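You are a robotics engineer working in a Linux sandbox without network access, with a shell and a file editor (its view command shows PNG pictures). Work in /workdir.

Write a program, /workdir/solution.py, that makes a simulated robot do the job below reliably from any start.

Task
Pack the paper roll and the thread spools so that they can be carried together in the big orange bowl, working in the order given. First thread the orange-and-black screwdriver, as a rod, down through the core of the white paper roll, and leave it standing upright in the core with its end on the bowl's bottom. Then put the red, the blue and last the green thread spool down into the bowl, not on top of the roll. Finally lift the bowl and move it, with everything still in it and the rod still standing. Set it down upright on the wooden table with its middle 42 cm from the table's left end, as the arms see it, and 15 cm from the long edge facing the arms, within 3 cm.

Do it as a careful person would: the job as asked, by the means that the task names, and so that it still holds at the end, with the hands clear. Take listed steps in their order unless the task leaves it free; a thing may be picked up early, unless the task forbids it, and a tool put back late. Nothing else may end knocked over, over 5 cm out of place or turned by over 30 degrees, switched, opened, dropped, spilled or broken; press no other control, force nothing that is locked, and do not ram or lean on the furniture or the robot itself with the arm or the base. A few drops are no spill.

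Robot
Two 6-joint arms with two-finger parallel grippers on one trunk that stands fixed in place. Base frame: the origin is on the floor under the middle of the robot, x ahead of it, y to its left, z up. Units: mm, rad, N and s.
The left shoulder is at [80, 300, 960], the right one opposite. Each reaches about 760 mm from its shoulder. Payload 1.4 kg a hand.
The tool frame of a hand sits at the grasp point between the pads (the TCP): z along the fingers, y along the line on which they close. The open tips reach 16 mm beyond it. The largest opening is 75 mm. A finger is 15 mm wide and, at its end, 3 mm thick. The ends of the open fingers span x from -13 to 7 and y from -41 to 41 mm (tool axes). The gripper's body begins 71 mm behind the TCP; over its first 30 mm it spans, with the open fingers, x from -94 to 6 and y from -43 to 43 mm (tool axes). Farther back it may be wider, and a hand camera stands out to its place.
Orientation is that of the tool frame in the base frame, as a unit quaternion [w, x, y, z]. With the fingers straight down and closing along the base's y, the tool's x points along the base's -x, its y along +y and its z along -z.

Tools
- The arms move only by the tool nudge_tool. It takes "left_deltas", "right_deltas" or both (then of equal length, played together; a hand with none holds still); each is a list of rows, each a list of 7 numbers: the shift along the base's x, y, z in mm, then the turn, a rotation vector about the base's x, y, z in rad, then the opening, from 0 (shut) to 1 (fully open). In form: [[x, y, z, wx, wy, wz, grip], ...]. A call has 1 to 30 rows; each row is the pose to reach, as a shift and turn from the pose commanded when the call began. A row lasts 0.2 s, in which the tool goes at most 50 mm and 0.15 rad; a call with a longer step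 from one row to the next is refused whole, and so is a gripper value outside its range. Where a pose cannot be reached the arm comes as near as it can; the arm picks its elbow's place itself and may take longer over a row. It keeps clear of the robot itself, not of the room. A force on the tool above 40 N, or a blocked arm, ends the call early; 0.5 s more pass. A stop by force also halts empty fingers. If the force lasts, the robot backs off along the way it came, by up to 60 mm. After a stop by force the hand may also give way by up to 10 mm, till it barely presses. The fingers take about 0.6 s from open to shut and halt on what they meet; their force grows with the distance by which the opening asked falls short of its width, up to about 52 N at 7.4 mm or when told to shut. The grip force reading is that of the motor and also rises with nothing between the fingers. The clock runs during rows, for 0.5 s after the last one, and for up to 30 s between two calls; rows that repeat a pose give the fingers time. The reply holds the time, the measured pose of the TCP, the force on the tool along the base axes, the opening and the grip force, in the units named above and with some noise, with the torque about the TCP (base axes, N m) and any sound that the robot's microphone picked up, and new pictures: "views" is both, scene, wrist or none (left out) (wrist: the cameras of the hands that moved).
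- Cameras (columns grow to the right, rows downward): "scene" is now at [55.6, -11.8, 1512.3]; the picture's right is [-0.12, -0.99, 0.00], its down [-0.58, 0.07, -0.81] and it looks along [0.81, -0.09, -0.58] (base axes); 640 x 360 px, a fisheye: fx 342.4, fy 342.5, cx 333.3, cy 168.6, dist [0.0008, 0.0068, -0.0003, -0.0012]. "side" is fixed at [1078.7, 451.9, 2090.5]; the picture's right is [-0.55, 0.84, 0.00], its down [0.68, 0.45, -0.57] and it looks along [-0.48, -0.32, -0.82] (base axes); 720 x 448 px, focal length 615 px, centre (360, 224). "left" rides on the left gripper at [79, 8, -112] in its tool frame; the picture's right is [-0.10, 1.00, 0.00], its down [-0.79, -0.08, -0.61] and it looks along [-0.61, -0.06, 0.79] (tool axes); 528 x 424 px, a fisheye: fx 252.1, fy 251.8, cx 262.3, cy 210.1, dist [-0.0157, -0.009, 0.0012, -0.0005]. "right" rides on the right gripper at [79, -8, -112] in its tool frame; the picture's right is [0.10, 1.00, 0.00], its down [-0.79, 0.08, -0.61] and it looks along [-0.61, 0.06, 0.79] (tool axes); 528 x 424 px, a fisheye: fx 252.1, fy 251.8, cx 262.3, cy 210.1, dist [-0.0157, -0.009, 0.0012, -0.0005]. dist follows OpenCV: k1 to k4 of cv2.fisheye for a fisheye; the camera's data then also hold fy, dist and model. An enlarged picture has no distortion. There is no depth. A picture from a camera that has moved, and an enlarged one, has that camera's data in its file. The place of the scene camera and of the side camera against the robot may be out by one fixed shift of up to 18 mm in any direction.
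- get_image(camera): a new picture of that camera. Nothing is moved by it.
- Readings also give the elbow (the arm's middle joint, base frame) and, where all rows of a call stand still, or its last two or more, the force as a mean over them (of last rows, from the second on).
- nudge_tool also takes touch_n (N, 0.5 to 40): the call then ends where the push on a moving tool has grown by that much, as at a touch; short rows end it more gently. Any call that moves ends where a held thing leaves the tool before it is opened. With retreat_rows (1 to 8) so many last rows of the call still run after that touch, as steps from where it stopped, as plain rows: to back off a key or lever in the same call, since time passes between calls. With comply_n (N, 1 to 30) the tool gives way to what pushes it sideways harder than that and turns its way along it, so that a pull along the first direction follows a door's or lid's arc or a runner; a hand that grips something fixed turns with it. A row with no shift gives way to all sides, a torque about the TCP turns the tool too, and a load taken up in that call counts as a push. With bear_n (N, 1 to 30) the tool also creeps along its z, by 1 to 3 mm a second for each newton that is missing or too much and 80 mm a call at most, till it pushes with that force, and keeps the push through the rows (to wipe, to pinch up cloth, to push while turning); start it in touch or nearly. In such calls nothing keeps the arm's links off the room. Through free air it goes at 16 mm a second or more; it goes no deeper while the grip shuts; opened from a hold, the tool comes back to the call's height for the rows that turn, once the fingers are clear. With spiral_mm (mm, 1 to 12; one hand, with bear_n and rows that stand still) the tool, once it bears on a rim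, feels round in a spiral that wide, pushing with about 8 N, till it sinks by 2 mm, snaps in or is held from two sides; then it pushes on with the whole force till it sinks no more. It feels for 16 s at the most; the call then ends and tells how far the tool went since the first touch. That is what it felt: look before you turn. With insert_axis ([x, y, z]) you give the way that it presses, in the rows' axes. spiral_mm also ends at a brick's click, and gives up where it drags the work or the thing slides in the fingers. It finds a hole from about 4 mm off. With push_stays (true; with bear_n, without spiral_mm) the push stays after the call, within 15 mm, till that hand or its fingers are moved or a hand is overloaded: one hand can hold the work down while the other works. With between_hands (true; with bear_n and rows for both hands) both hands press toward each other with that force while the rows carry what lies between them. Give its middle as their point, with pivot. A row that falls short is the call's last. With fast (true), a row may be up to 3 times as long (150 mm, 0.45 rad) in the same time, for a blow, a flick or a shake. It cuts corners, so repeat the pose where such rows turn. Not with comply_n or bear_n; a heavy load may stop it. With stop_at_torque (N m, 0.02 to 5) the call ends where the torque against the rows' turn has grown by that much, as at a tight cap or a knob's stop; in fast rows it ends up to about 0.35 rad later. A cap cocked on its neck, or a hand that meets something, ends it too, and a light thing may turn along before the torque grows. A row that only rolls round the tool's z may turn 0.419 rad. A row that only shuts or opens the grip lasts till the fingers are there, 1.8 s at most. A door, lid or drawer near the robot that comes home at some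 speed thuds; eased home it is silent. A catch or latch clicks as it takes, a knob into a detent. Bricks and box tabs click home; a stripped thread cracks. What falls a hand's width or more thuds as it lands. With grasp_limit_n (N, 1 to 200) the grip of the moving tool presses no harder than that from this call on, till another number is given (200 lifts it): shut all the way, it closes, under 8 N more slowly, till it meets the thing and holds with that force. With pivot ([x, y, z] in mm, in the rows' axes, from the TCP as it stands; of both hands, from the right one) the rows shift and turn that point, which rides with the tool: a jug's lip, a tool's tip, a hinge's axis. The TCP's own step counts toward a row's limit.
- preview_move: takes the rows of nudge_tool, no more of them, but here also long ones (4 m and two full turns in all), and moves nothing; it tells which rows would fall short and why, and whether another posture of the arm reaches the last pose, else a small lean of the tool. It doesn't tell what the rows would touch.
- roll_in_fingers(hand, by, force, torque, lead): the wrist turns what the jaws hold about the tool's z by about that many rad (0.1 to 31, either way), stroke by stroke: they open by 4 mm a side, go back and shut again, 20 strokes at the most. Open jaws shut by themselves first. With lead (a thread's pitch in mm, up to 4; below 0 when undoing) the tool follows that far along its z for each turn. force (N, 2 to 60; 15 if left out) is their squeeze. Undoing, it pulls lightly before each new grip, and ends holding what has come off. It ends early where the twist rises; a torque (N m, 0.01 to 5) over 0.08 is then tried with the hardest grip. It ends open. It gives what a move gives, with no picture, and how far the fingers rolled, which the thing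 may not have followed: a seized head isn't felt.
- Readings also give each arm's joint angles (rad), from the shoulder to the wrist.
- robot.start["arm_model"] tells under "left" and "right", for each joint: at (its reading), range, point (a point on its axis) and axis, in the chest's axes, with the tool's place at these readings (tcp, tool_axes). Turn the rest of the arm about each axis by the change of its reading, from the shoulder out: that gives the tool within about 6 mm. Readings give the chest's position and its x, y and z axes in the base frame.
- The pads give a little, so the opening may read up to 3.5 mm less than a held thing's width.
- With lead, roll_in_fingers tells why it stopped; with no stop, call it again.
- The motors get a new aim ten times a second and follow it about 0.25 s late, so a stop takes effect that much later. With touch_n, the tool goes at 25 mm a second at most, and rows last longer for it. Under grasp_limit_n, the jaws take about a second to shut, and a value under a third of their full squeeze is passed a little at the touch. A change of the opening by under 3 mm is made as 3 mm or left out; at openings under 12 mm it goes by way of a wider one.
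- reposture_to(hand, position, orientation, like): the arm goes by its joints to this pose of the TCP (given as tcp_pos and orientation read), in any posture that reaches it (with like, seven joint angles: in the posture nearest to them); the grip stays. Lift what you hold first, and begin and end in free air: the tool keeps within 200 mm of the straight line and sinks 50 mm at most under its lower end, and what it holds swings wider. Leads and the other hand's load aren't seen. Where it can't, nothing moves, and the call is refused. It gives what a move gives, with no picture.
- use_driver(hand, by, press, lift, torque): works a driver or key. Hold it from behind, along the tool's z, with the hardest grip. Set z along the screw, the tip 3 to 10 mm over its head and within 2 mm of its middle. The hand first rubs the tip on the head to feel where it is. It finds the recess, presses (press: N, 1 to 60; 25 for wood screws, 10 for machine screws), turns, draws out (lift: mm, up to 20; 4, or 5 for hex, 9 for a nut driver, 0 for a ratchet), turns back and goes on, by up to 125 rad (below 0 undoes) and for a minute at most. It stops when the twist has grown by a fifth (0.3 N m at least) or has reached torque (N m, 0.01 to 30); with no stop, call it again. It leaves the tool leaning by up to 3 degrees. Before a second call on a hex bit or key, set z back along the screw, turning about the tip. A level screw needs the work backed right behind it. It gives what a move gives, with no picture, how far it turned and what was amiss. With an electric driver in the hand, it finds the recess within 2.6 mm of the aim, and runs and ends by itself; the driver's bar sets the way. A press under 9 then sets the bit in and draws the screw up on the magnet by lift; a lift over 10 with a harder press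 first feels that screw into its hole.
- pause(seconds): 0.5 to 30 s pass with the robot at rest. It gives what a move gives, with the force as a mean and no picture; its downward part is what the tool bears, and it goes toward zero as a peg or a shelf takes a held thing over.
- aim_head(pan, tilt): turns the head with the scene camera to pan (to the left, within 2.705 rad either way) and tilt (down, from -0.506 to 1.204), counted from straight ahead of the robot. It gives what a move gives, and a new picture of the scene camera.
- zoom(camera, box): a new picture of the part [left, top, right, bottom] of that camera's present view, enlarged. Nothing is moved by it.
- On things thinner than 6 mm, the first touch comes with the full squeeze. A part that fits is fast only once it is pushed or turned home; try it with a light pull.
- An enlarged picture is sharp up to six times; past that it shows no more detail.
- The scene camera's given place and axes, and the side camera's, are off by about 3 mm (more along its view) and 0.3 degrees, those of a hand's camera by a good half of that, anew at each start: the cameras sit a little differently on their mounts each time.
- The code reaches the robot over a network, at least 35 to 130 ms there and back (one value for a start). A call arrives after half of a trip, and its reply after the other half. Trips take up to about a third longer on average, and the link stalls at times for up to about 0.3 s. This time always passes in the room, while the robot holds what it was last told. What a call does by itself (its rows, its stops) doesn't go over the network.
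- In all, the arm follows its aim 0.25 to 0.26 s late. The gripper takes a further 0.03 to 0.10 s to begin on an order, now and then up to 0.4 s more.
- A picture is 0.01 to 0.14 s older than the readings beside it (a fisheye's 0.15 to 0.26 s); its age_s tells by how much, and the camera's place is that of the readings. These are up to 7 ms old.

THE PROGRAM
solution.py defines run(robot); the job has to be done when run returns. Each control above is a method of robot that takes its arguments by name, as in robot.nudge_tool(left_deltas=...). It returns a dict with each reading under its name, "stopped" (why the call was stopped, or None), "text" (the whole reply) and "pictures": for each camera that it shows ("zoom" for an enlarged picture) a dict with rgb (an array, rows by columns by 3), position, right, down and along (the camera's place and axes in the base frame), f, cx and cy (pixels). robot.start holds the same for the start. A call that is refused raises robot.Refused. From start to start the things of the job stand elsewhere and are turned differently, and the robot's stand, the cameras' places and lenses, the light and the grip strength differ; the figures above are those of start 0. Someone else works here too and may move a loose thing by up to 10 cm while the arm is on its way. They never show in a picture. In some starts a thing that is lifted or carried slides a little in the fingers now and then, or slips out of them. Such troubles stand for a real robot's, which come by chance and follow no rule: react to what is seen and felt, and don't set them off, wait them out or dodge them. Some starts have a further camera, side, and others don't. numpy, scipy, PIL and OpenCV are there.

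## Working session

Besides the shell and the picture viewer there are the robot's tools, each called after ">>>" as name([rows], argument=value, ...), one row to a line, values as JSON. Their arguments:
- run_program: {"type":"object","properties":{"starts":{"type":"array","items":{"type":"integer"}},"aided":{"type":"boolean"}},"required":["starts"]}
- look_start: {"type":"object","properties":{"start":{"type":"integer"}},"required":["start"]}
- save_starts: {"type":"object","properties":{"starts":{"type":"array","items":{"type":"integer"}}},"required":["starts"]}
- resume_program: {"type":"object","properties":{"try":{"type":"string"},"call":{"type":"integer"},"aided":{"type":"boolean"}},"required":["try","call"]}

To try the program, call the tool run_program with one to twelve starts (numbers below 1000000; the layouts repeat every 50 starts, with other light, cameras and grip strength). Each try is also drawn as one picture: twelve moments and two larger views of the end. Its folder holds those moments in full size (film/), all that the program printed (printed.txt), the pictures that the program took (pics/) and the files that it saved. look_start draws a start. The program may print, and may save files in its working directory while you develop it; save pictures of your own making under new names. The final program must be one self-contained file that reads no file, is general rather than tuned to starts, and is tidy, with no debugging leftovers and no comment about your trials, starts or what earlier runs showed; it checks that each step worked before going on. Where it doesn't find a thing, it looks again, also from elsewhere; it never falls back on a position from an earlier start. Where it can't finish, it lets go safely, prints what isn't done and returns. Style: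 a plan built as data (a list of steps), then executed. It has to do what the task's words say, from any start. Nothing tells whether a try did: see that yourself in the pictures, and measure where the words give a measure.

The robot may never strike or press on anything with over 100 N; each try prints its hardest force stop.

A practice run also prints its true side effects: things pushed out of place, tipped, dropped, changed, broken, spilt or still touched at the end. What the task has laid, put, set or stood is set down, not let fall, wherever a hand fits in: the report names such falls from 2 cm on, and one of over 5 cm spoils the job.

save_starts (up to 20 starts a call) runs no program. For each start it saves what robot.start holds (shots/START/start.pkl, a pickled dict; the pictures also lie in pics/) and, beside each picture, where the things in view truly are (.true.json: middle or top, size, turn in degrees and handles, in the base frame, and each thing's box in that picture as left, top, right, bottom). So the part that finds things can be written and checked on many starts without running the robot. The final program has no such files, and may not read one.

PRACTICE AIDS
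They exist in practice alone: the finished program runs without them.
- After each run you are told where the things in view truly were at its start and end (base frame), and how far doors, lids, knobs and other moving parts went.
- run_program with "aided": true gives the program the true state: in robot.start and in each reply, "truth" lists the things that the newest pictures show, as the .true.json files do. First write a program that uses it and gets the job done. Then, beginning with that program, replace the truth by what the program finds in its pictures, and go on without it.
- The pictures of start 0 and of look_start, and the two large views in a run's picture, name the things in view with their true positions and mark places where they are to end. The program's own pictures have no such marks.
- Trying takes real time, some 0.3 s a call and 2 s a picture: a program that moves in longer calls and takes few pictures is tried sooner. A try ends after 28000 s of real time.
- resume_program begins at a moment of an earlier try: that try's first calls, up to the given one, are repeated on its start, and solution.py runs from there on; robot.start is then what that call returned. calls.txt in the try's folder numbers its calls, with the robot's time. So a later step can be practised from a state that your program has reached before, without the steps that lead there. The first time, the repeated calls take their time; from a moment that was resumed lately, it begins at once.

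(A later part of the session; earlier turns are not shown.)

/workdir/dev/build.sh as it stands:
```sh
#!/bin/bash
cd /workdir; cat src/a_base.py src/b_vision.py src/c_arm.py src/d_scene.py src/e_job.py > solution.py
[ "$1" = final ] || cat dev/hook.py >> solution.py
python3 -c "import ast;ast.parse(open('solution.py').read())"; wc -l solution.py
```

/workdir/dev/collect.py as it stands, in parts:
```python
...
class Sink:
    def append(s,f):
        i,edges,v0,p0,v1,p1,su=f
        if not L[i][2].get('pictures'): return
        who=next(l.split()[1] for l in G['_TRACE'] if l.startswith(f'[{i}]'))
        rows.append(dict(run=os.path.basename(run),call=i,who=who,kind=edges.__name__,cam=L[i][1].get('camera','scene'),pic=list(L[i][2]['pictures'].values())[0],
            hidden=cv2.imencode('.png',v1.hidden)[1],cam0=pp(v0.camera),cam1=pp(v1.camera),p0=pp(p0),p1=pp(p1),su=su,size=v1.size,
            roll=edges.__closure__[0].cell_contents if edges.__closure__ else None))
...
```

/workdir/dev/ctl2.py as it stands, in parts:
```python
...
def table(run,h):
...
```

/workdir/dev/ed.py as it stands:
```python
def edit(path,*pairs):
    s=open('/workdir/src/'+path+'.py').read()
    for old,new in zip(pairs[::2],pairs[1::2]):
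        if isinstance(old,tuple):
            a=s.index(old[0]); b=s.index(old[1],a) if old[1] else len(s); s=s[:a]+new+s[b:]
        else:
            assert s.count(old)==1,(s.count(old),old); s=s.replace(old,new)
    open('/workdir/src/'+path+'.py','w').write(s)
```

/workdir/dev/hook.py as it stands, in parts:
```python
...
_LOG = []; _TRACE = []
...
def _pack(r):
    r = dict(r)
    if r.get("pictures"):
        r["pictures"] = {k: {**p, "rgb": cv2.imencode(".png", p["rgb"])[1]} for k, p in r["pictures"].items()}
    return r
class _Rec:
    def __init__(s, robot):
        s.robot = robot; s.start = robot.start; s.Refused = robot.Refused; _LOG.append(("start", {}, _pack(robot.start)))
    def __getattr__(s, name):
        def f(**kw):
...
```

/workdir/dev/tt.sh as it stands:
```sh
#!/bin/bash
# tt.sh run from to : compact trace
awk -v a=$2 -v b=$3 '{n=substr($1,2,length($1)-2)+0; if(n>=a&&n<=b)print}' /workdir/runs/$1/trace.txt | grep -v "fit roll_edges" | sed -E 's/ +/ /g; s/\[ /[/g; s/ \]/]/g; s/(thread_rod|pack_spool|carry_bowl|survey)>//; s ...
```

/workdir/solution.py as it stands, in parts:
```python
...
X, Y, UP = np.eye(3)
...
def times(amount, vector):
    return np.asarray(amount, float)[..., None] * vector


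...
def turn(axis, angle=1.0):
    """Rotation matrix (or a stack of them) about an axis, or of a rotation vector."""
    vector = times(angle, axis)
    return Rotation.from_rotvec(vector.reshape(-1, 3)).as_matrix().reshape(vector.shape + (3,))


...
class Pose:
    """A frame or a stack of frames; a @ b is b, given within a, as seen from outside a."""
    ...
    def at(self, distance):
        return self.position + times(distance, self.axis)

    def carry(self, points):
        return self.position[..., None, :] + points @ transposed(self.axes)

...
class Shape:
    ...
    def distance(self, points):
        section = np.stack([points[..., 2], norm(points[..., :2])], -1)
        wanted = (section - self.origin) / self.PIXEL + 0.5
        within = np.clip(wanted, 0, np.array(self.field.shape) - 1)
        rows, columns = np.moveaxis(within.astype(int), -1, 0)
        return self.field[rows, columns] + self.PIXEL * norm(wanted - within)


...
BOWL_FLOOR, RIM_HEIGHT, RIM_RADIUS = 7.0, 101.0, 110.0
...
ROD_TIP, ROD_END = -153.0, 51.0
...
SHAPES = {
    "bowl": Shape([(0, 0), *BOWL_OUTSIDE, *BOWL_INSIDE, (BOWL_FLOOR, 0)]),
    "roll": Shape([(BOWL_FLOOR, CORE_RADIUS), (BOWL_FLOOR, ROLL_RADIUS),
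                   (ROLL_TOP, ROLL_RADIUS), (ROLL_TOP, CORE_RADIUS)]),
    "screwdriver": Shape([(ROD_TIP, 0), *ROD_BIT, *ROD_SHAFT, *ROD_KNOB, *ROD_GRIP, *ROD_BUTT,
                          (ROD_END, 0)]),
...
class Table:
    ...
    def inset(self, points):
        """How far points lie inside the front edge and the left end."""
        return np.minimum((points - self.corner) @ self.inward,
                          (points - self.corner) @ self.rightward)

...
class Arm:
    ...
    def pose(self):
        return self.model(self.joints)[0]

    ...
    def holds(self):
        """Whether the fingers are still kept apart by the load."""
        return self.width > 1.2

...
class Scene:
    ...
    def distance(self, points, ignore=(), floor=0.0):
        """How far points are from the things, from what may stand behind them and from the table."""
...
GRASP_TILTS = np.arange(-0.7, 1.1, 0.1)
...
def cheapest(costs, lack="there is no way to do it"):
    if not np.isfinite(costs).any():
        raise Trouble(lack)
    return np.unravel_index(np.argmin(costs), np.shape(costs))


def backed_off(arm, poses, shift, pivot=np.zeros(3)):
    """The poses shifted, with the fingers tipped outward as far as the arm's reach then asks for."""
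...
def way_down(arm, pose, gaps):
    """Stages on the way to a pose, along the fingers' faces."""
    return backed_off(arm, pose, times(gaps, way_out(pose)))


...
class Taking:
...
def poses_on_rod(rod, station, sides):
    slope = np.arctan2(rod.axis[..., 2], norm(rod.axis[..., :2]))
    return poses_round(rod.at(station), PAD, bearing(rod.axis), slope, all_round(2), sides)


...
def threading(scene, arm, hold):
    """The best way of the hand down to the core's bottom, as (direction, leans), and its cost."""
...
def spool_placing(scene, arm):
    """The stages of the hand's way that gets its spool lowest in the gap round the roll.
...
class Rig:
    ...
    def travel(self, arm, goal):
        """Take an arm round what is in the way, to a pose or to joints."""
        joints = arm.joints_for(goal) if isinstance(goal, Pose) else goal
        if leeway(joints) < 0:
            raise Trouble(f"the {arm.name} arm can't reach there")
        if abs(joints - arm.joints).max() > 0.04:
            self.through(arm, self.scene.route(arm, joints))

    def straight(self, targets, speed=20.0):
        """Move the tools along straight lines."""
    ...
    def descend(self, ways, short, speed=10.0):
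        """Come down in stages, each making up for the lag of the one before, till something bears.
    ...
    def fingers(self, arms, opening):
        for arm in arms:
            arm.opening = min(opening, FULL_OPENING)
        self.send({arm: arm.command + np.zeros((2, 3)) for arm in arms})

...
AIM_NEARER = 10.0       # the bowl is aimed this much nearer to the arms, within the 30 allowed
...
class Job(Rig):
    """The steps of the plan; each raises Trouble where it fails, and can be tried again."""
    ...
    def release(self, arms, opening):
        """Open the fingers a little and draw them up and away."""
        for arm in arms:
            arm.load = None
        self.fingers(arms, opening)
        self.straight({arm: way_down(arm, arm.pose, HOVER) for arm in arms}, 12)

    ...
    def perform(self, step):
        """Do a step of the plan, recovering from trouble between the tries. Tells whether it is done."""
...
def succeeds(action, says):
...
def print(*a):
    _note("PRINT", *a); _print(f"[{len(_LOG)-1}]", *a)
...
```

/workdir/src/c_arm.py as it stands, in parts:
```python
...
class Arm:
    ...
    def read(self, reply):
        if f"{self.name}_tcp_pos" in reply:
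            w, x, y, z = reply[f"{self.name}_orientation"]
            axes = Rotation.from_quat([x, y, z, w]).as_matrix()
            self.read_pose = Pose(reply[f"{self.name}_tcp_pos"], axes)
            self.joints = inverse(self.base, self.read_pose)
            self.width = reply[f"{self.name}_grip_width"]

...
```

```bash
cd /workdir; python3 - <<'E'
s=open('dev/hook.py').read()
old="""        s.robot = robot; s.start = robot.start; s.Refused = robot.Refused; _LOG.append(("start", {}, _pack(robot.start)))
"""
new="""        s.robot = robot; s.start = dict(robot.start); s.Refused = robot.Refused
        if "left" not in (s.start.get("pictures") or {}):
            s.start["pictures"] = {c: robot.get_image(camera=c)["pictures"][c] for c in ("left", "right")}
        _LOG.append(("start", {}, _pack(s.start)))
"""
assert old in s
open('dev/hook.py','w').write(s.replace(old,new))
E
dev/build.sh
```

```text
1998 solution.py
```

>>> resume_program(try="017_start37", call=67)

```text
start 37: the program ran to its end; ended at 566 s after 225 calls; force stops 0; side effects: none; picture: runs/021_start37/film.png
truly, at the start (base frame, mm): cross screwdriver middle [541.0, -313.0, 915.0], turned -105.0 degrees; mixbowl top [550.0, -47.0, 907.0], turned 90.0 degrees; red thread spool middle [559.0, 271.0, 922.0], turned 150.0 degrees; plastic bowl middle [550.0, -47.0, 951.0], turned 90.0 degrees; blue thread spool middle [512.0, 99.0, 922.0], turned -70.0 degrees; green thread spool middle [488.0, 276.0, 922.0], turned -179.0 degrees; table edge top [535.0, -500.0, 900.0], turned 90.0 degrees; toilet roll middle [550.0, -47.0, 956.0], turned 90.0 degrees
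truly, at the end (base frame, mm): cross screwdriver middle [571.0, 31.0, 1007.0], turned -160.0 degrees; mixbowl top [558.0, 32.0, 907.0], turned 89.0 degrees; red thread spool middle [503.0, 71.0, 952.0], turned 171.0 degrees; plastic bowl middle [558.0, 32.0, 951.0], turned 89.0 degrees; blue thread spool middle [546.0, 98.0, 954.0], turned -63.0 degrees; green thread spool middle [491.0, 29.0, 953.0], turned -100.0 degrees; table edge top [535.0, -500.0, 900.0], turned 90.0 degrees
[223] Done.
```

>>> resume_program(try="017_start33", call=49)

```text
start 33: the program ran to its end; ended at 433 s after 182 calls; force stops 0; side effects: none; picture: runs/022_start33/film.png
truly, at the start (base frame, mm): cross screwdriver middle [494.0, -391.0, 915.0], turned -82.0 degrees; mixbowl top [500.0, -91.0, 907.0], turned 90.0 degrees; red thread spool middle [569.0, 287.0, 922.0], turned -54.0 degrees; plastic bowl middle [500.0, -91.0, 951.0], turned 90.0 degrees; blue thread spool middle [423.0, 160.0, 922.0], turned -147.0 degrees; green thread spool middle [418.0, 85.0, 922.0], turned 175.0 degrees; table edge top [485.0, -450.0, 900.0], turned 90.0 degrees; water jug middle [718.0, 320.0, 980.0], turned -95.0 degrees; lettuce leaf middle [700.0, 149.0, 915.0], turned 94.0 degrees; toilet roll middle [500.0, -91.0, 956.0], turned 90.0 degrees; whole milk bottle middle [690.0, -521.0, 994.0], turned -90.0 degrees
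truly, at the end (base frame, mm): cross screwdriver middle [513.0, 88.0, 1008.0], turned -165.0 degrees; mixbowl top [500.0, 83.0, 907.0], turned 92.0 degrees; red thread spool middle [448.0, 123.0, 950.0], turned -67.0 degrees; plastic bowl middle [500.0, 83.0, 951.0], turned 92.0 degrees; blue thread spool middle [433.0, 80.0, 955.0], turned -57.0 degrees; green thread spool middle [484.0, 147.0, 953.0], turned -157.0 degrees; table edge top [485.0, -450.0, 900.0], turned 90.0 degrees; lid middle [690.0, -521.0, 1083.0], turned -90.0 degrees
[180] Done.
```

View /workdir/runs/021_start37/film.png

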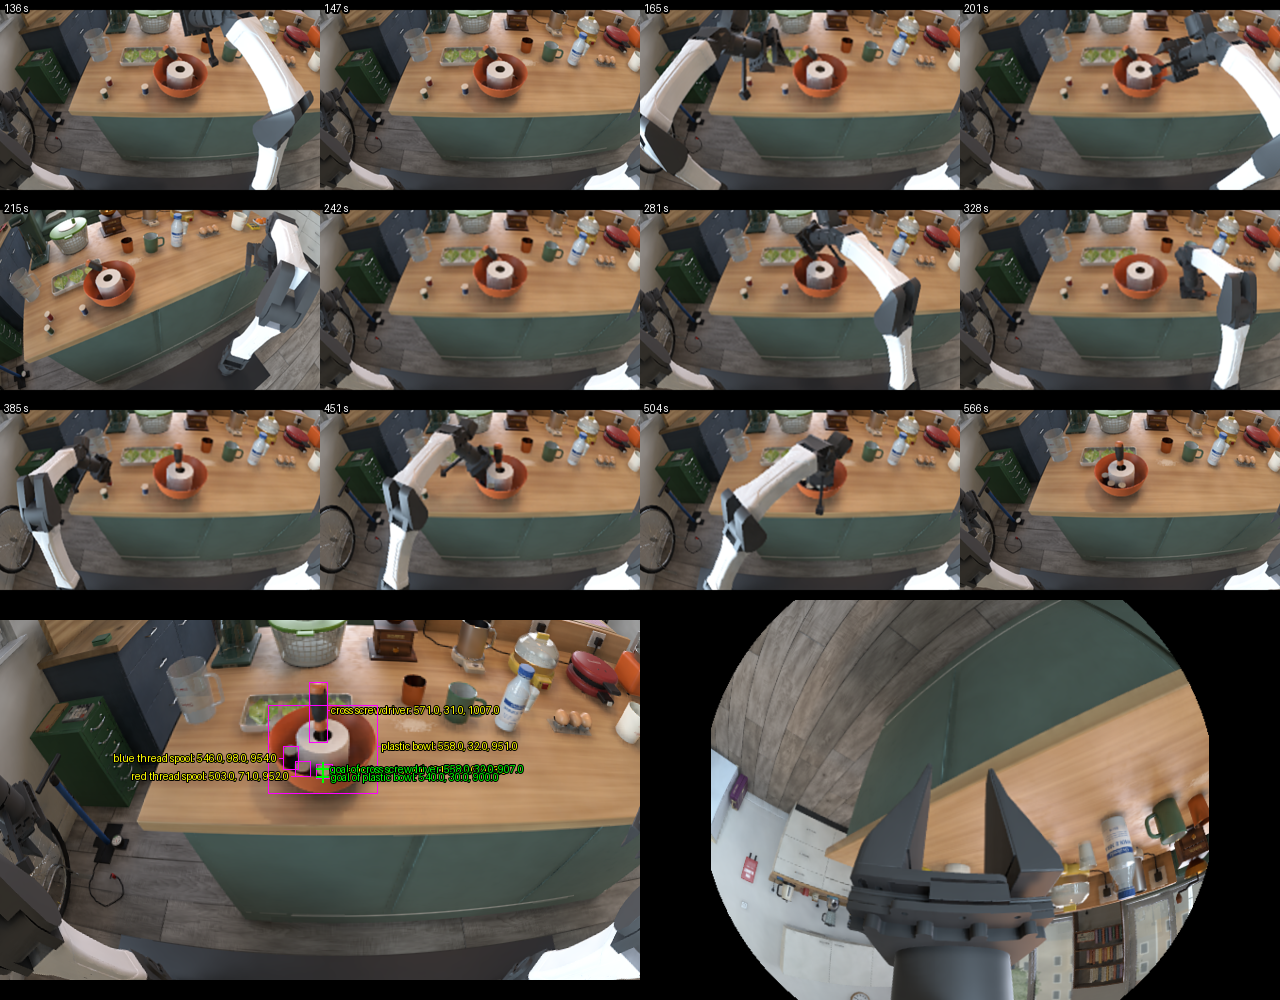

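```bash
cd /workdir; dev/tt.sh 021_start37 36 100 140 | grep -v "fit edges" | cut -c1-140
```

```text
[36] find_rod>look_around>outlooks zoom scene 
[37] find_rod>look_around>outlooks>aim_head aim_head 
[37] fit rod_edges 0.23 moved [-19.3 -3.4 -0.] at [767.5 -32.4 925.4]
[38] find_rod>look_around>outlooks>aim_head aim_head 
[39] find_rod>look_around>outlooks zoom scene 
[40] find_rod>look_around>outlooks>aim_head aim_head 
[41] find_rod>look_around>outlooks>look_from>travel l:18 p[512.2 245.6 1067.1] F[-5. 1.1 -2.6] w74.9 
[42] find_rod>look_around>outlooks get_image left 
[42] fit rod_edges 0.15 moved [13.2 11.5 0.1] at [842.1 -269.5 925.5]
[43] find_rod>look_around>outlooks>look_from>travel l:6 p[534.5 136.9 1072.1] F[0.2 0.2 -0.6] w74.9 
[44] find_rod>look_around>outlooks get_image left 
[44] fit rod_edges 0.21 moved [-5.9 9.2 -0.1] at [780.9 -76.8 925.3]
[45] find_rod>look_around>outlooks>look_from>travel r:14 p[501. -373.4 1060.4] F[-5.7 1.8 -4.] w74.9 
[46] find_rod>look_around>outlooks get_image right 
[47] find_rod>look_around>outlooks>look_from>travel r:7 p[544.6 -244. 1060.7] F[-5.2 -0.1 -3.2] w74.9 
[48] find_rod>look_around>outlooks get_image right 
[49] find_rod>park>travel l:23 p[247.2 531.3 1058.6] F[2.8 1.5 1.4] w74.9 
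[50] find_rod>park>travel r:20 p[246.1 -533.1 1057.5] F[2.4 -2. 3.2] w74.9 
[51] find_rod>rod_stands zoom scene 
[51] fit handle_edges 0.07 moved [-4.9 -0.6 -0.3] at [513.2 -73.4 1064.3]
[51] fit handle_edges 0.12 moved [-0. -0.4 0.] at [551.5 -27.2 1064.6]
[51] fit handle_edges 0.16 moved [5. -2.5 0.4] at [517.3 -57.7 1065.]
[52] find_rod zoom scene 
[53] find_rod>look_from>travel l:26 p[465. 53. 1163.2] F[-4.7 2.1 -4.6] w74.9 
[54] find_rod>sight_bowl>sees_bowl get_image left 
[55] find_rod zoom left 
[56] find_rod>park>travel l:26 p[244.5 530. 1060.] F[2.8 1.6 2.6] w74.9 
[57] find_rod>look_from>travel r:22 p[457.9 -136.6 1153.6] F[-1.8 -0.9 -0.5] w74.9 
[58] find_rod>sight_bowl>sees_bowl get_image right 
[59] find_rod zoom right 
[60] find_rod>park>travel r:22 p[244.5 -529.8 1061.1] F[1.6 -1.7 2.5] w74.9 
[60] fit rod_edges 0.42 moved [-2.5 0.5 3.1] at [627.4 -27.6 1022.8]
[60] fit rod_edges 0.47 moved [-0.4 -0.1 0.5] at [626.9 -27.7 1023.3]
[60] fit rod_edges 0.53 moved [0.9 -0. -0.5] at [627.8 -27.7 1022.7]
[60] fit rod_edges 0.40 moved [-1.1 0.1 0.8] at [626.7 -27.6 1023.5]
[60] fit rod_edges 0.45 moved [0.8 -0.1 -0.6] at [627.5 -27.7 1022.9]
[60] fit rod_edges 0.55 moved [0.4 0.1 -0.2] at [627.9 -27.6 1022.8]
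[60] fit rod_edges 0.29 moved [2.1 2.9 2.9] at [633.1 -24.7 1021.7]
[60] fit rod_edges 0.49 moved [5.1 1. 0.6] at [636.2 -26.7 1019.4]
[60] fit rod_edges 0.46 moved [-4.8 1.5 3.6] at [631.4 -25.1 1023.]
[60] fit rod_edges 0.32 moved [-0.3 -0.1 -0.6] at [631.1 -25.3 1022.4]
[60] fit rod_edges 0.50 moved [1.2 -0.5 -1.1] at [632.6 -25.6 1021.9]
[60] fit rod_edges 0.49 moved [-1.2 0.3 0.7] at [631.4 -25.3 1022.7]
[60] fit rod_edges 0.28 moved [0.9 -1.5 -1.7] at [629.4 -29.1 1019.]
[60] fit rod_edges 0.47 moved [1.8 -5. -2.9] at [630.4 -32.6 1017.8]
[60] fit rod_edges 0.24 moved [-4.8 2.1 4.2] at [625.6 -30.5 1022.]
[60] fit rod_edges 0.36 moved [0.4 3.2 -0.1] at [630.8 -29.4 1017.7]
[60] fit rod_edges 0.33 moved [-2.2 -0.2 1.7] at [628.6 -29.6 1019.4]
[60] fit rod_edges 0.30 moved [-2.6 0.3 2.1] at [628.2 -29.1 1019.8]
[60] fit rod_edges 0.27 moved [1.5 0.3 1.] at [634.6 -22. 1025.2]
[60] fit rod_edges 0.54 moved [6.2 0.3 0.6] at [639.3 -22. 1024.8]
[60] fit rod_edges 0.38 moved [-5.2 1.8 4.] at [634.1 -20.2 1028.8]
[60] fit rod_edges 0.33 moved [0.1 0.6 -1.1] at [634.2 -19.6 1027.7]
[60] fit rod_edges 0.60 moved [0.3 -0.2 -0.1] at [634.4 -20.4 1028.7]
[60] fit rod_edges 0.38 moved [-1.2 0.4 0.8] at [633.2 -20. 1029.5]
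[60] fit rod_edges 0.27 moved [2.7 4.7 4.8] at [634.7 -18. 1029.9]
[60] fit rod_edges 0.53 moved [6.8 1.9 1.] at [638.7 -20.8 1026.1]
[60] fit rod_edges 0.44 moved [-4.6 1.6 3.4] at [634.1 -19.2 1029.5]
[60] fit rod_edges 0.30 moved [-0.2 0.5 0.1] at [633.9 -18.8 1029.6]
[60] fit rod_edges 0.51 moved [0.7 -0.3 0.] at [634.9 -19.5 1029.5]
[60] fit rod_edges 0.43 moved [-1.2 0.5 0.8] at [633.6 -19. 1030.3]
[60] fit rod_edges 0.21 moved [0.8 -1.2 -0.2] at [634.2 -23.1 1022.9]
[60] fit rod_edges 0.41 moved [7.3 -2.4 -4.] at [640.7 -24.2 1019.1]
[60] fit rod_edges 0.34 moved [-7.3 2.3 5.7] at [633.5 -21.9 1024.8]
[60] fit rod_edges 0.27 moved [-0.9 2.5 -1.2] at [639.9 -21.7 1017.9]
[60] fit rod_edges 0.44 moved [1.4 0. -1.6] at [642.2 -24.2 1017.4]
[60] fit rod_edges 0.33 moved [-6. 2. 4.7] at [636.1 -22.2 1022.1]
[61] take>travel r:30 p[614.7 -3.5 1067.5] F[-13.3 -7. -6.3] w55.9 
[62] take>travel r:1 p[615.3 -3. 1068.7] F[-7.5 -4. -3.5] w55.9 
[63] take zoom right 
[63] fit rod_edges 0.46 moved [-1.5 2.1 2.2] at [627.2 -27.3 1023.4]
[64] take>descend r:6 p[625.5 -10.9 1042.9] F[-4.2 -1.6 -1.] w55.9 miss [1.1 -0. 0.5] 
[65] take zoom right 
[65] fit rod_edges 0.52 moved [0. -3. -0.1] at [627. -28.8 1023.4]
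[66] take>descend r:4 p[626.1 -16.3 1024.6] F[4.6 2.6 2.4] w55.9 miss [-1.3 0. -4.1] 
[67] take>descend r:2 p[630.4 -17.9 1023.1] F[-12.2 -5.1 -4.6] w55.9 miss [1.1 0.1 4.1] 
[68] take>descend r:3 p[630.4 -18.5 1009.7] F[3.1 2. 1.6] w55.9 miss [0.1 0.5 -3.5] 
[69] take>fingers r:2 p[631.9 -18.9 1012.] F[-0.3 0.4 -0.5] w32.5 
[70] take r:10 p[631.2 -19.1 1110.] F[-0.8 -0.8 -3.1] w31.5 miss [-1.1 -0.4 -17.2] 
[71] lay_down>travel r:19 p[493. -330. 998.5] F[-7.3 1.9 -4.7] w31.5 
[72] lay_down>descend r:9 p[500.2 -330.7 951.4] F[-0.3 -0.5 0.5] w31.5 miss [2.8 -0.1 3.1] 
[73] lay_down>descend r:4 p[497. -330.6 931.7] F[2. 0. 1.] w31.5 miss [-0.2 -0. -1.6] 
[74] lay_down>descend r:2 p[497.2 -330.8 926.5] F[3. -1.2 0.8] w31.5 miss [0. -0.2 0.2] 
[75] lay_down>descend r:2 p[497.2 -330.2 922.2] F[4.4 -0.5 0.4] w31.5 miss [0.1 0.4 -0.1] 
[76] lay_down>release>fingers r:2 p[497.4 -330.7 922.2] F[2.8 -1. 0.8] w49.4 
[77] lay_down>release r:9 p[492.1 -330.8 981.1] F[-1.4 0.2 -1.6] w49.4 miss [0.2 -0.5 -0.8] 
[78] find_rod>look_around>park>travel r:30 p[251.6 -532.3 1061.8] F[2.9 -2.5 2.7] w49.4 
[79] find_rod>look_around>park>travel r:2 p[247.5 -534. 1062.2] F[2.1 -2.5 1.9] w49.4 
[80] find_rod>look_around>find_bowl>bowl_near zoom scene 
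[81] find_rod>look_around>outlooks zoom scene 
[82] find_rod>look_around>outlooks zoom scene 
[82] fit rod_edges 0.60 moved [4. 2.9 -0.] at [490.9 -332.1 925.4]
[83] take>travel r:30 p[487.8 -322.2 982.4] F[-2.3 -0.6 -0.5] w56.4 
[84] take>travel r:1 p[487.8 -322.2 982.4] F[-3.4 -0.5 -0.9] w56.4 
[85] take zoom right 
[85] fit rod_edges 0.69 moved [-2.2 -1.2 -2.] at [490.1 -332.9 925.2]
[86] take>descend r:6 p[494.7 -325.4 952.6] F[-1. 0.3 1.7] w56.4 miss [2.4 0.3 1.6] 
[87] take zoom right 
[87] fit rod_edges 0.74 moved [-0.5 -1.6 -0.3] at [489.8 -333.9 925.2]
[88] take>descend r:4 p[492.3 -327. 933.9] F[5.4 1.7 0.9] w56.4 miss [-0.7 0.5 -3.2] 
[89] take>descend r:3 p[493.8 -327.8 926.3] F[3.6 1.7 0.9] w56.4 miss [-0.1 -0.2 -0.8] 
[90] take>descend r:2 p[494.2 -327.4 922.3] F[-3.1 -1.2 -0.4] w56.4 miss [-0.2 0.3 1.1] 
[91] take>fingers r:2 p[494.8 -327.4 922.5] F[0.6 0. 0.9] w32.5 
[92] take r:6 p[493.2 -326.9 980.7] F[-6.9 -0.8 -2.9] w32.5 miss [-2.7 0.3 -1.8] 
[93] insert_rod>travel r:30 p[560.3 -104.2 1177.5] F[-7.9 -4.6 -8.4] w32.5 
[94] insert_rod>travel r:6 p[537.9 -42.3 1184.1] F[-4.9 -5.4 -6.6] w32.5 
[95] insert_rod>face_rod>look_from>travel l:24 p[426.8 100.4 1136.4] F[1.8 0.5 1.4] w74.9 
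[96] insert_rod>face_rod>sight_bowl>sees_bowl get_image left 
[97] insert_rod zoom scene 
[98] insert_rod zoom left 
[98] fit rod_edges 0.50 moved [-1.2 1.4 -2.1] at [535. -55.7 1194.5]
[98] fit rod_edges 0.57 moved [0.8 -0.2 -0.6] at [535.7 -56. 1193.8]
[98] fit rod_edges 0.55 moved [-1.9 0.8 -3.] at [543.4 -56.3 1189.]
[98] fit rod_edges 0.53 moved [-2.9 0.3 2.] at [540.6 -56. 1190.9]
[99] insert_rod>descend r:4 p[539.7 -42.4 1168.9] F[5.1 3.9 3.8] w32.5 miss [0.5 -0.3 -2.] 
[100] insert_rod>descend r:5 p[539.2 -42.2 1147.5] F[4.8 3.7 2.6] w32.5 miss [-0.9 0.1 0.6] 
```

```bash
cd /workdir; rm -rf src_v18; cp -r src src_v18; dev/build.sh final; python3 - <<'E'
import ast,re,collections
s=open('solution.py').read()
t=ast.parse(s)
names=collections.Counter(re.findall(r'[A-Za-z_][A-Za-z_0-9]*',s))
defs=set()
for n in ast.walk(t):
    if isinstance(n,(ast.FunctionDef,ast.ClassDef)): defs.add(n.name)
    if isinstance(n,ast.Name) and isinstance(n.ctx,ast.Store): defs.add(n.id)
    if isinstance(n,ast.Attribute) and isinstance(n.ctx,ast.Store): defs.add(n.attr)
    if isinstance(n,ast.arg): defs.add(n.arg)
print('once:',[d for d in defs if names[d]==1])
print([ (i+1,len(l)) for i,l in enumerate(s.split('\n')) if len(l)>105])
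E
python3 -m pyflakes solution.py 2>&1 | head; python3 -m pycodestyle --max-line-length=110 solution.py 2>&1 | head
```

```text
1936 solution.py
once: ['__matmul__', '__getitem__', 'RIM_RADIUS', 'wrap', '__add__']
[(742, 107), (755, 106), (1094, 110), (1189, 110), (1238, 109), (1245, 108), (1250, 114), (1285, 108), (1474, 109), (1502, 108), (1514, 107), (1572, 106), (1618, 107), (1621, 106), (1649, 107), (1834, 109), (1857, 111)]
python3.13: No module named pyflakes
python3.13: No module named pycodestyle
```

```bash
cd /workdir; python3 - <<'E'
import sys; sys.path.insert(0,'dev')
from ed import edit
edit('a_base',
"degrees. Lengths are in mm, angles in rad, forces in N.", "degrees. Lengths are in mm and angles in rad.",
"""def wrap(angle):
    return (angle + np.pi) % (2 * np.pi) - np.pi


""", "",
"BOWL_FLOOR, RIM_HEIGHT, RIM_RADIUS = 7.0, 101.0, 110.0", "BOWL_FLOOR, RIM_HEIGHT = 7.0, 101.0")
edit('d_scene',
"""ROD_TAKINGS = [(0, 56, 0), (0, 45, 0), (-38, 42, 0), (-80, 24, 0), (-120, 24, 0), (0, 72, 0.5), (0, 72, -0.5)]
""", """ROD_TAKINGS = [(0, 56, 0), (0, 45, 0), (-38, 42, 0), (-80, 24, 0), (-120, 24, 0),
               (0, 72, 0.5), (0, 72, -0.5)]
""",
"""            if np.isfinite(costs).any():
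                return Taking(arm, poses[cheapest(costs + abs(GRASP_TILTS - placing_tilt)[:, None])], opening)
""", """            costs += abs(GRASP_TILTS - placing_tilt)[:, None]
            if np.isfinite(costs).any():
                return Taking(arm, poses[cheapest(costs)], opening)
""",
"""    gaps = scene.distance(laid.carry(SHAPES["screwdriver"].skin), ("table", "screwdriver")).min(1)
    return laid[(gaps > 30) & (scene.table.inset(laid.at(ROD_TIP)) > 5)]
""", """    return laid[(room_round_rod(scene, laid) > 30) & (scene.table.inset(laid.at(ROD_TIP)) > 5)]
""",
'''def laying_places(scene, arm):''', '''def room_round_rod(scene, rod):
    return scene.distance(rod.carry(SHAPES["screwdriver"].skin), ("table", "screwdriver")).min(-1)


def laying_places(scene, arm):''',
"""            if skew and scene.distance(rod.carry(SHAPES["screwdriver"].skin), ("table", "screwdriver")).min() < 3:
""", """            if skew and room_round_rod(scene, rod) < 3:
""",
"""        for tilt in np.flatnonzero(GRASP_TILTS < 0):
            onward[0, tilt] = threading(scene, arm, poses_on_rod(lying, 0, 0)[0, tilt, 0].inverse @ lying)[1]
""", """        holds = poses_on_rod(lying, 0, 0).inverse @ lying
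        for tilt in np.flatnonzero(GRASP_TILTS < 0):
            onward[0, tilt] = threading(scene, arm, holds[0, tilt, 0])[1]
""")
edit('e_job',
"""        self.descend({arm: way_down(arm, scene.bowl @ hold, [40, 22, 8, 0]) for arm, hold in holds.items()}, 6)
""", """        ways = {arm: way_down(arm, scene.bowl @ hold, [40, 22, 8, 0]) for arm, hold in holds.items()}
        self.descend(ways, 6)
""",
"""        goal = table.corner + from_left_end * table.rightward + (from_front_edge - AIM_NEARER) * table.inward
""", """        goal = table.corner + from_left_end * table.rightward
        goal += (from_front_edge - AIM_NEARER) * table.inward
""",
"""    # ---- the steps

    def survey(self):""", """    def let_go(self):
        \"\"\"As a last resort, lower what is still held onto whatever is below it and open the fingers.\"\"\"
        for arm in self.arms:
            if arm.load:
                lowest = (arm.pose @ arm.hold).carry(SHAPES[arm.load].skin)[:, 2].min()
                depths = np.arange(0, max(lowest - self.scene.table.height, 0) + 8, 8)
                hands = self.carriers or [arm]
                ways = {hand: backed_off(hand, hand.pose, times(-depths, UP)) for hand in hands}
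                self.descend(ways, np.inf, 5)
                self.release(hands, arm.width + 18)

    # ---- the steps

    def survey(self):""",
"""        if not job.perform(step):
""", """        if not job.perform(step):
            succeeds(job.let_go, "let go")
""")
E
cat > dev/hook_drop.py <<'E'

_pig = Job.put_in_gap; _dropped = set()
def _put_in_gap(self, arm):
    c = arm.load
    if c not in _dropped:
        _dropped.add(c)
        if c == "blue":
            self.travel(arm, spool_placing(self.scene, arm)[0])
        else:
            self.straight({arm: Pose(arm.pose.position - 25 * UP, arm.pose.axes @ turn(Y, 0.0) @ turn(X, 0.75 if c == "red" else -0.7))})
        self.fingers([arm], 60); self.fingers([arm], 0)
    return _pig(self, arm)
Job.put_in_gap = _put_in_gap
E
dev/build.sh; cat dev/hook_drop.py >> solution.py; grep -n "pack_spool" runs/018_start37/trace.txt | head -3;  grep -n "pack_spool" runs/018_start33/trace.txt | head -3
```

```text
2014 solution.py
130:[84] pack_spool>look_around>find_bowl>bowl_near zoom scene   
134:[85] pack_spool>look_around>rod_stands zoom scene   
138:[86] pack_spool>look_around>outlooks zoom scene   
129:[82] pack_spool>look_around>find_bowl>bowl_near zoom scene   
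133:[83] pack_spool>look_around>rod_stands zoom scene   
137:[84] pack_spool>look_around>outlooks zoom scene   
```

>>> resume_program(try="018_start33", call=81)

```text
start 33: the program ran to its end; ended at 486 s after 197 calls; force stops 0; side effects: thread blue was dropped, not set down; blue thread spool was let fall 9 cm into its place; picture: runs/023_start33/film.png
truly, at the start (base frame, mm): cross screwdriver middle [494.0, -391.0, 915.0], turned -82.0 degrees; mixbowl top [500.0, -91.0, 907.0], turned 90.0 degrees; red thread spool middle [569.0, 287.0, 922.0], turned -54.0 degrees; plastic bowl middle [500.0, -91.0, 951.0], turned 90.0 degrees; blue thread spool middle [423.0, 160.0, 922.0], turned -147.0 degrees; green thread spool middle [418.0, 85.0, 922.0], turned 175.0 degrees; table edge top [485.0, -450.0, 900.0], turned 90.0 degrees; water jug middle [718.0, 320.0, 980.0], turned -95.0 degrees; lettuce leaf middle [700.0, 149.0, 915.0], turned 94.0 degrees; toilet roll middle [500.0, -91.0, 956.0], turned 90.0 degrees; whole milk bottle middle [690.0, -521.0, 994.0], turned -90.0 degrees
truly, at the end (base frame, mm): cross screwdriver middle [514.0, -93.0, 1008.0], turned 161.0 degrees; mixbowl top [500.0, -91.0, 907.0], turned 90.0 degrees; red thread spool middle [450.0, -47.0, 952.0], turned -68.0 degrees; plastic bowl middle [500.0, -91.0, 951.0], turned 90.0 degrees; blue thread spool middle [427.0, -92.0, 956.0], turned -77.0 degrees; green thread spool middle [418.0, 85.0, 922.0], turned 175.0 degrees; table edge top [485.0, -450.0, 900.0], turned 90.0 degrees
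[67] put the red spool into the bowl: the left arm can't reach there
[118] put the blue spool into the bowl: it is not in the left hand
[141] put the blue spool into the bowl: it is no longer where it was
[156] put the blue spool into the bowl: it is no longer where it was
[167] put the blue spool into the bowl: it is no longer where it was
[178] put the blue spool into the bowl: it is no longer where it was
[194] put the blue spool into the bowl: it is no longer where it was
[195] Not done: put the blue spool into the bowl; put the green spool into the bowl; carry the bowl to its place
```

```bash
cd /workdir; dev/tt.sh 023_start33 56 145 150 | grep -v "fit edges" | cut -c1-150
```

```text
[56] look_around>find_bowl>bowl_near zoom scene 
[57] look_around>rod_stands zoom scene 
[57] fit handle_edges 0.72 moved [9.9 4.7 0.6] at [521.9 -97.1 1063.]
[57] fit handle_edges 0.70 moved [6.3 -7. 0.4] at [522.1 -96.9 1062.9]
[57] fit handle_edges 0.53 moved [-1.8 -6.7 -0.2] at [523.9 -96.7 1058.5]
[58] look_around>outlooks zoom scene 
[59] take>travel l:20 p[558.4 288.8 997.8] F[-4.7 -0.2 -1.6] w55.9 
[60] take zoom left 
[60] fit spool_edges 0.81 moved [5.6 -2.9 3.2] at [564. 290.1 926.1]
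[61] take>descend l:6 p[568.8 290.7 970.2] F[0.9 0. 1.3] w55.9 miss [1.4 1. 2.5] 
[62] take zoom left 
[62] fit spool_edges 0.81 moved [0.5 2. -0.2] at [564.3 291.2 926.]
[63] take>descend l:4 p[567.9 291.2 952.6] F[-0.5 0.2 1.9] w55.9 miss [0.1 -0.4 -0.7] 
[64] take>descend l:3 p[567.8 290.5 942.8] F[0.6 -0.8 2.1] w55.9 miss [0.1 -1.1 -0.6] 
[65] take>descend l:2 p[568.3 293.1 937.6] F[0.6 -0.5 2.1] w55.9 miss [0.6 1.5 0.3] 
[66] take>fingers l:2 p[568. 293.4 936.5] F[2.1 -0.5 2.6] w29.1 
[67] take l:6 p[566.2 293.4 989.9] F[-3.4 -0.6 -3.4] w29.1 miss [-2.1 0. -6.8] 
[67] PRINT put the red spool into the bowl: the left arm can't reach there
[68] recover>lay_down>descend l:6 p[568.1 292.3 964.7] F[6.1 1.4 0.8] w29.1 miss [-0.1 -1.1 3.2] 
[69] recover>lay_down>descend l:4 p[570.5 293.9 949.7] F[0. -0.3 0.9] w29.1 miss [2.4 0.5 3.4] 
[70] recover>lay_down>descend l:3 p[566.8 293. 936.5] F[-0.7 0.7 1.3] w29.1 miss [-1.2 -0.4 -3.] 
[71] recover>lay_down>release>fingers l:2 p[566.7 293.3 936.5] F[-2.3 0.3 0.4] w47.1 
[72] recover>lay_down>release l:9 p[566.4 291.4 994.] F[-3.1 0.1 -2.4] w47.1 miss [-0.5 -1.6 -2.6] 
[73] recover>travel l:20 p[245.8 535.1 1062.4] F[2.2 2. 2.6] w47.1 
[74] look_around>find_bowl>bowl_near zoom scene 
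[75] look_around>rod_stands zoom scene 
[75] fit handle_edges 0.61 moved [10.1 4.7 0.5] at [522. -97. 1063.]
[75] fit handle_edges 0.65 moved [6.7 -7. 0.5] at [522.5 -96.9 1063.]
[75] fit handle_edges 0.41 moved [-2.5 -6.4 -0.2] at [523.1 -96.3 1058.5]
[76] look_around>outlooks zoom scene 
[77] take>travel l:20 p[563.6 289.8 996.1] F[-5.8 -0.4 -2.9] w56.1 
[78] take zoom left 
[78] fit spool_edges 0.81 moved [1.9 -1.8 0.8] at [563.1 294. 926.1]
[79] take>descend l:6 p[570.2 296.2 971.2] F[0.2 -0.9 2.] w56.1 miss [2.9 2.5 3.6] 
[80] take zoom left 
[80] fit spool_edges 0.81 moved [0.1 2.4 -0.3] at [563.3 295.6 926.]
[81] take>descend l:4 p[567.1 295.2 949.7] F[4.7 0.1 1.3] w56.1 miss [-0.1 -0.7 -3.4] 
[82] take>descend l:2 p[566.7 296. 944.2] F[1.2 -0.1 2.1] w56.1 miss [-0.5 0.1 1.] 
[83] take>descend l:3 p[566.1 294.2 937.7] F[0.3 0.8 1.3] w56.1 miss [-1. -1.7 0.5] 
[84] take>fingers l:2 p[566.8 294.3 937.3] F[-2.8 -0.6 0.7] w28.9 
[85] take l:6 p[566.6 295. 995.3] F[-5.1 -0.9 -1.9] w28.9 miss [-0.6 0.7 -2.1] 
[86] put_in_gap>travel l:17 p[440.6 -36.9 1067.] F[-2.2 2. -1.7] w28.9 
[87] put_in_gap>sight_bowl>sees_bowl get_image left 
[88] put_in_gap zoom left 
[88] fit spool_edges 1.00 moved [1.9 -0. 0.2] at [433.3 -46.2 1057.8]
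[88] fit spool_edges 1.00 moved [-0.7 1.9 5.1] at [434.2 -47. 1057.2]
[89] put_in_gap>travel l:3 p[442.7 -28.3 1055.5] F[3.2 -2.5 1.4] w28.9 
[90] put_in_gap>descend l:4 p[443.2 -27.3 1043.5] F[-1.6 2.2 -1.3] w28.9 miss [-0.2 1.9 6.3] 
[91] put_in_gap>descend l:6 p[443.9 -31.4 1011.1] F[3.9 -3.3 1.3] w28.9 miss [0.5 -2.4 -3.1] 
[92] put_in_gap>descend l:4 p[444.7 -29. 995.1] F[5.5 -4.9 2.4] w28.9 miss [0.6 0.7 -0.8] 
[93] put_in_gap>descend l:4 p[446.2 -32.7 983.3] F[1.4 -1.6 2.] w28.9 miss [-1.1 -0.2 1.4] 
[94] put_in_gap>descend l:3 p[449.4 -33.9 978.8] F[0. -0.1 1.9] w28.9 miss [0. 0.4 6.2] 
[95] put_in_gap>descend l:2 p[449.3 -34. 972.] F[-2.9 2. -0.2] w28.9 miss [-0. 0.2 -0.8] 
[96] put_in_gap>fingers l:2 p[449.4 -34.4 971.4] F[-2.7 0.8 0.4] w37.0 
[97] put_in_gap l:8 p[443.2 -29. 1012.1] F[-7.4 6.7 -5.4] w37.0 miss [-0.1 0. -2.2] 
[98] put_in_gap l:5 p[443.8 -28.1 1063.] F[-2.8 1.8 -3.] w37.0 miss [1.2 0.3 -0.9] 
[99] spool_lies_in_bowl>look_from>travel l:19 p[436.6 21.8 1062.1] F[4.3 -2.5 2.9] w37.0 
[100] spool_lies_in_bowl>sight_bowl>sees_bowl get_image left 
[101] spool_lies_in_bowl zoom left 
[101] fit caps_edges 0.83 moved [1.1 3. -1.1] at [443.1 -43.8 954.8]
[102] look_around>park>travel l:27 p[246.9 536.5 1061.8] F[2.2 2. 2.1] w37.0 
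[103] look_around>find_bowl>bowl_near zoom scene 
[104] look_around>rod_stands zoom scene 
[104] fit handle_edges 0.45 moved [3.4 5.9 0.] at [515.3 -95.8 1062.5]
[104] fit handle_edges 0.58 moved [6.9 -7.3 0.5] at [522.6 -97.2 1063.]
[104] fit handle_edges 0.59 moved [1.1 -7.8 0.1] at [526.7 -97.7 1058.7]
[105] look_around>outlooks zoom scene 
[106] take>travel l:30 p[417.7 192.8 1005.5] F[-2.2 0.2 -1.] w55.9 
[107] take>travel l:4 p[417.3 168.8 1003.9] F[-1.4 0. 0.2] w55.9 
[108] take zoom left 
[108] fit spool_edges 0.85 moved [-0.5 -1. -0.] at [415.8 161.8 926.]
[109] take>descend l:6 p[425. 164.4 973.4] F[-2.4 0.9 -0.1] w55.9 miss [1.1 -1.3 0.6] 
[110] take zoom left 
[110] fit spool_edges 0.85 moved [0.1 0.9 -0.6] at [416. 162.4 925.8]
[111] take>descend l:4 p[426.1 166.1 958.6] F[1.6 -0.6 0.5] w55.9 miss [2.1 -0.3 0.6] 
[112] take>descend l:3 p[423.3 166. 947.9] F[1.2 1. 1.3] w55.9 miss [-0.6 -0.4 -0.2] 
[113] take>descend l:2 p[422.7 166.9 942.4] F[-0.1 -0.5 1.3] w55.9 miss [-1.2 0.5 0.1] 
[114] take>fingers l:2 p[423.3 167.8 941.5] F[0. -0.3 1.7] w29.1 
[115] take l:6 p[421.8 168.2 998.7] F[-2.4 0. -1.9] w29.1 miss [-1.8 0.5 -3.] 
[116] travel l:29 p[420.7 -77.7 1063.6] F[-4.8 7.8 -4.7] w28.9 
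[117] fingers l:2 p[421.3 -77.1 1063.8] F[1.1 0.1 0.8] w60.0 
[118] fingers l:2 p[421.2 -77.3 1061.8] F[2.1 -2.3 2.7] w0.0 
[118] PRINT put the blue spool into the bowl: it is not in the left hand
[119] recover>fingers l:2 p[420.9 -77. 1061.6] F[-2.3 3.2 -2.3] w36.0 
[120] recover>travel l:30 p[260. 529.5 1061.3] F[4.5 3.3 4.4] w36.0 
[121] recover>travel l:2 p[247.1 533. 1060.2] F[3.2 3.2 3.] w36.0 
[122] look_around>find_bowl>bowl_near zoom scene 
[123] look_around>rod_stands zoom scene 
[123] fit handle_edges 0.59 moved [10.2 4.5 0.6] at [522.1 -97.2 1063.]
[123] fit handle_edges 0.64 moved [6.9 -7.3 0.5] at [522.6 -97.2 1063.]
[123] fit handle_edges 0.21 moved [1.4 -4.1 0.1] at [526.9 -94. 1058.8]
[124] look_around>outlooks zoom scene 
[125] look_around>outlooks zoom scene 
[126] look_around>outlooks zoom scene 
[127] look_around>outlooks>aim_head aim_head 
[128] look_around>outlooks zoom scene 
[129] look_around>outlooks>aim_head aim_head 
[130] look_around>outlooks>aim_head aim_head 
[131] look_around>outlooks zoom scene 
[132] look_around>outlooks>aim_head aim_head 
[133] look_around>outlooks>look_from>travel l:15 p[471.6 303.2 1051.7] F[-3.4 -0.7 -2.3] w36.0 
[134] look_around>outlooks get_image left 
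[135] look_around>outlooks>look_from>travel l:9 p[504.7 122.4 1054.9] F[-5.6 1.4 -2.8] w36.0 
[136] look_around>outlooks get_image left 
[137] look_around>outlooks>look_from>travel r:14 p[461.3 -345. 1061.1] F[-4.6 1.5 -3.1] w74.8 
[138] look_around>outlooks get_image right 
[139] take>travel l:30 p[333.7 -227.1 998.6] F[4.5 -5.1 2.6] w64.0 
[140] take>travel l:11 p[316.9 -251.5 977.2] F[-0.9 0.6 1.4] w64.0 
[141] take zoom left 
[141] fit spool_edges 0.10 moved [-8.6 -2.7 4.3] at [306.6 -280.2 919.2]
[141] PRINT put the blue spool into the bowl: it is no longer where it was
[142] recover l:6 p[303.2 -243.9 1002.9] F[3.5 -5.6 0.3] w64.0 miss [-0.7 -0.5 -10.8] 
[143] recover>travel l:30 p[389.8 423.5 1068.3] F[1.3 0.1 -1.] w64.0 
[144] recover>travel l:15 p[245.3 538.6 1068.2] F[3.4 1.7 2.5] w64.0 
[145] recover>travel r:14 p[245.4 -535.8 1059.4] F[2.9 -1.7 2.7] w74.8 
```

View /workdir/runs/023_start33/film.png

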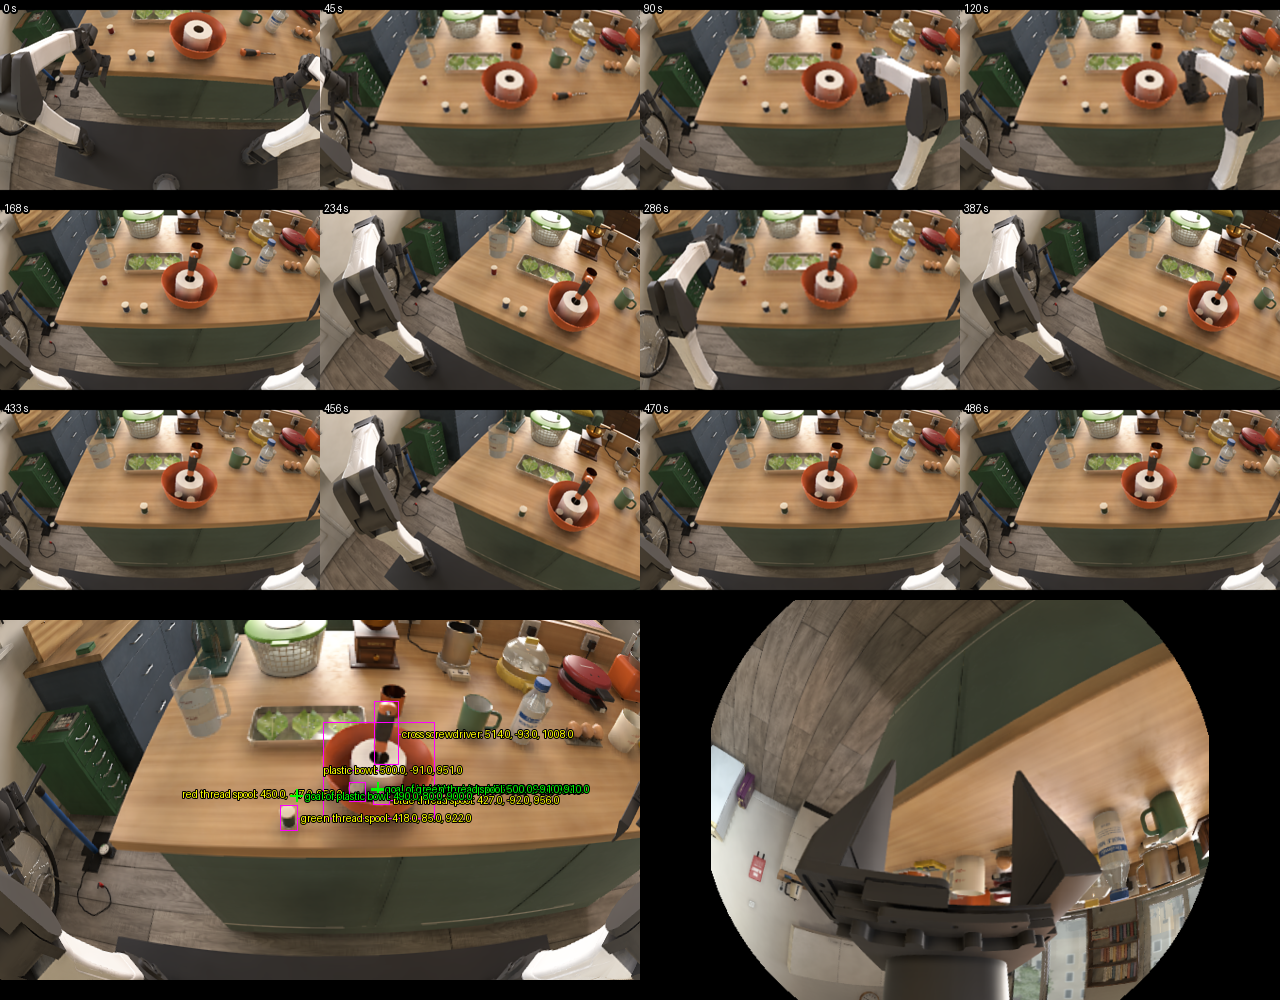

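```bash
cd /workdir; diff src_v17/b_vision.py src/b_vision.py | head -40; cat dev/pics.py; OMP_NUM_THREADS=1 timeout 100 python3 dev/pics.py 2 1 023_start33:138,141
```

```text
320,322c320,321
<     def grid(self, above, step, depth=430):
<         return plane_grid((self.corner[0] - 10, self.corner[0] + depth),
<                           (-800.0, self.corner[1]), self.height + above, step)
---
>     def grid(self, above, step, insets=(-75, 430)):
>         return plane_grid(self.corner[0] + insets, (-800.0, self.corner[1]), self.height + above, step)
325c324
<         points = self.grid(0, 12, 280)
---
>         points = self.grid(0, 12, (0, 280))
397a397,401
> def grip_like(tint):
>     """How well a tint, less that of the table, suits the screwdriver's black grip."""
>     return ramp(-tint[..., 2], 0.2, 0.6) * ramp(tint[..., 1] - tint[..., 0], 0.05, 0.25)
> 
> 
405c409
<         "grip": ramp(-tint[..., 2], 0.2, 0.6) * ramp(tint[..., 1] - tint[..., 0], 0.05, 0.25),
---
>         "grip": grip_like(tint),
443c447
<         if support > 0.3 and grip[2] < -0.4 and knob[0] > 0.1 and table.inset(rod.position) > 0:
---
>         if support > 0.3 and grip[2] < -0.4 and knob[0] > 0.1 and table.inset(rod.position) > -30:
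445a450,468
> 
> 
> def find_fallen_rod(views, table, bowl):
>     """The screwdriver however it rests in or on the bowl, from views from several sides, or None."""
>     grid = bowl.position + [plane_grid((-160, 161), (-160, 161), h, 8.0) for h in range(24, 200, 8)]
>     grip = np.mean([grip_like(view.tints(grid) - table.tint(view)) * view.shows(view.project(grid))
>                     for view in views], 0)
>     grip = ndimage.gaussian_filter(grip, 1.2) - 0.7 * ndimage.gaussian_filter(grip, 4)
>     around, slope = combinations(all_round(18), np.linspace(-1.2, 1.2, 9))
>     axes = axes_along(times(np.cos(slope), heading(around)) + times(np.sin(slope), UP))
>     guesses = [Pose(grid[index] - 4 * each[:, 2], each) for index in peaks(grip, 2, 5) for each in axes]
>     guesses.sort(key=lambda rod: -sum(likeness(view, rod, rod_edges, 6) for view in views))
>     fits = []
>     for rod in guesses[:6]:
import sys,re,pickle,cv2,numpy as np
sys.path.insert(0,'/workdir/dev'); from mont import montage
# usage: pics.py cols scale run:call ...
ims=[];lab=[];C={}
for a in sys.argv[3:]:
    run,cs=a.split(':'); run='runs/'+run
    L=pickle.load(open(run+'/log.pkl','rb'))
    for c in cs.split(','):
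        for k,p in L[int(c)][2]['pictures'].items():
            im=cv2.imdecode(p['rgb'],1); k_=424/im.shape[0]; im=cv2.resize(im,None,fx=k_,fy=k_,interpolation=cv2.INTER_AREA)
            ims.append(im[:, max(0,(im.shape[1]-528)//2):][:,:528]); lab.append(f'{run[5:]} {c}')
montage(ims,int(sys.argv[1]),'dev/m.png',lab,float(sys.argv[2]))
```

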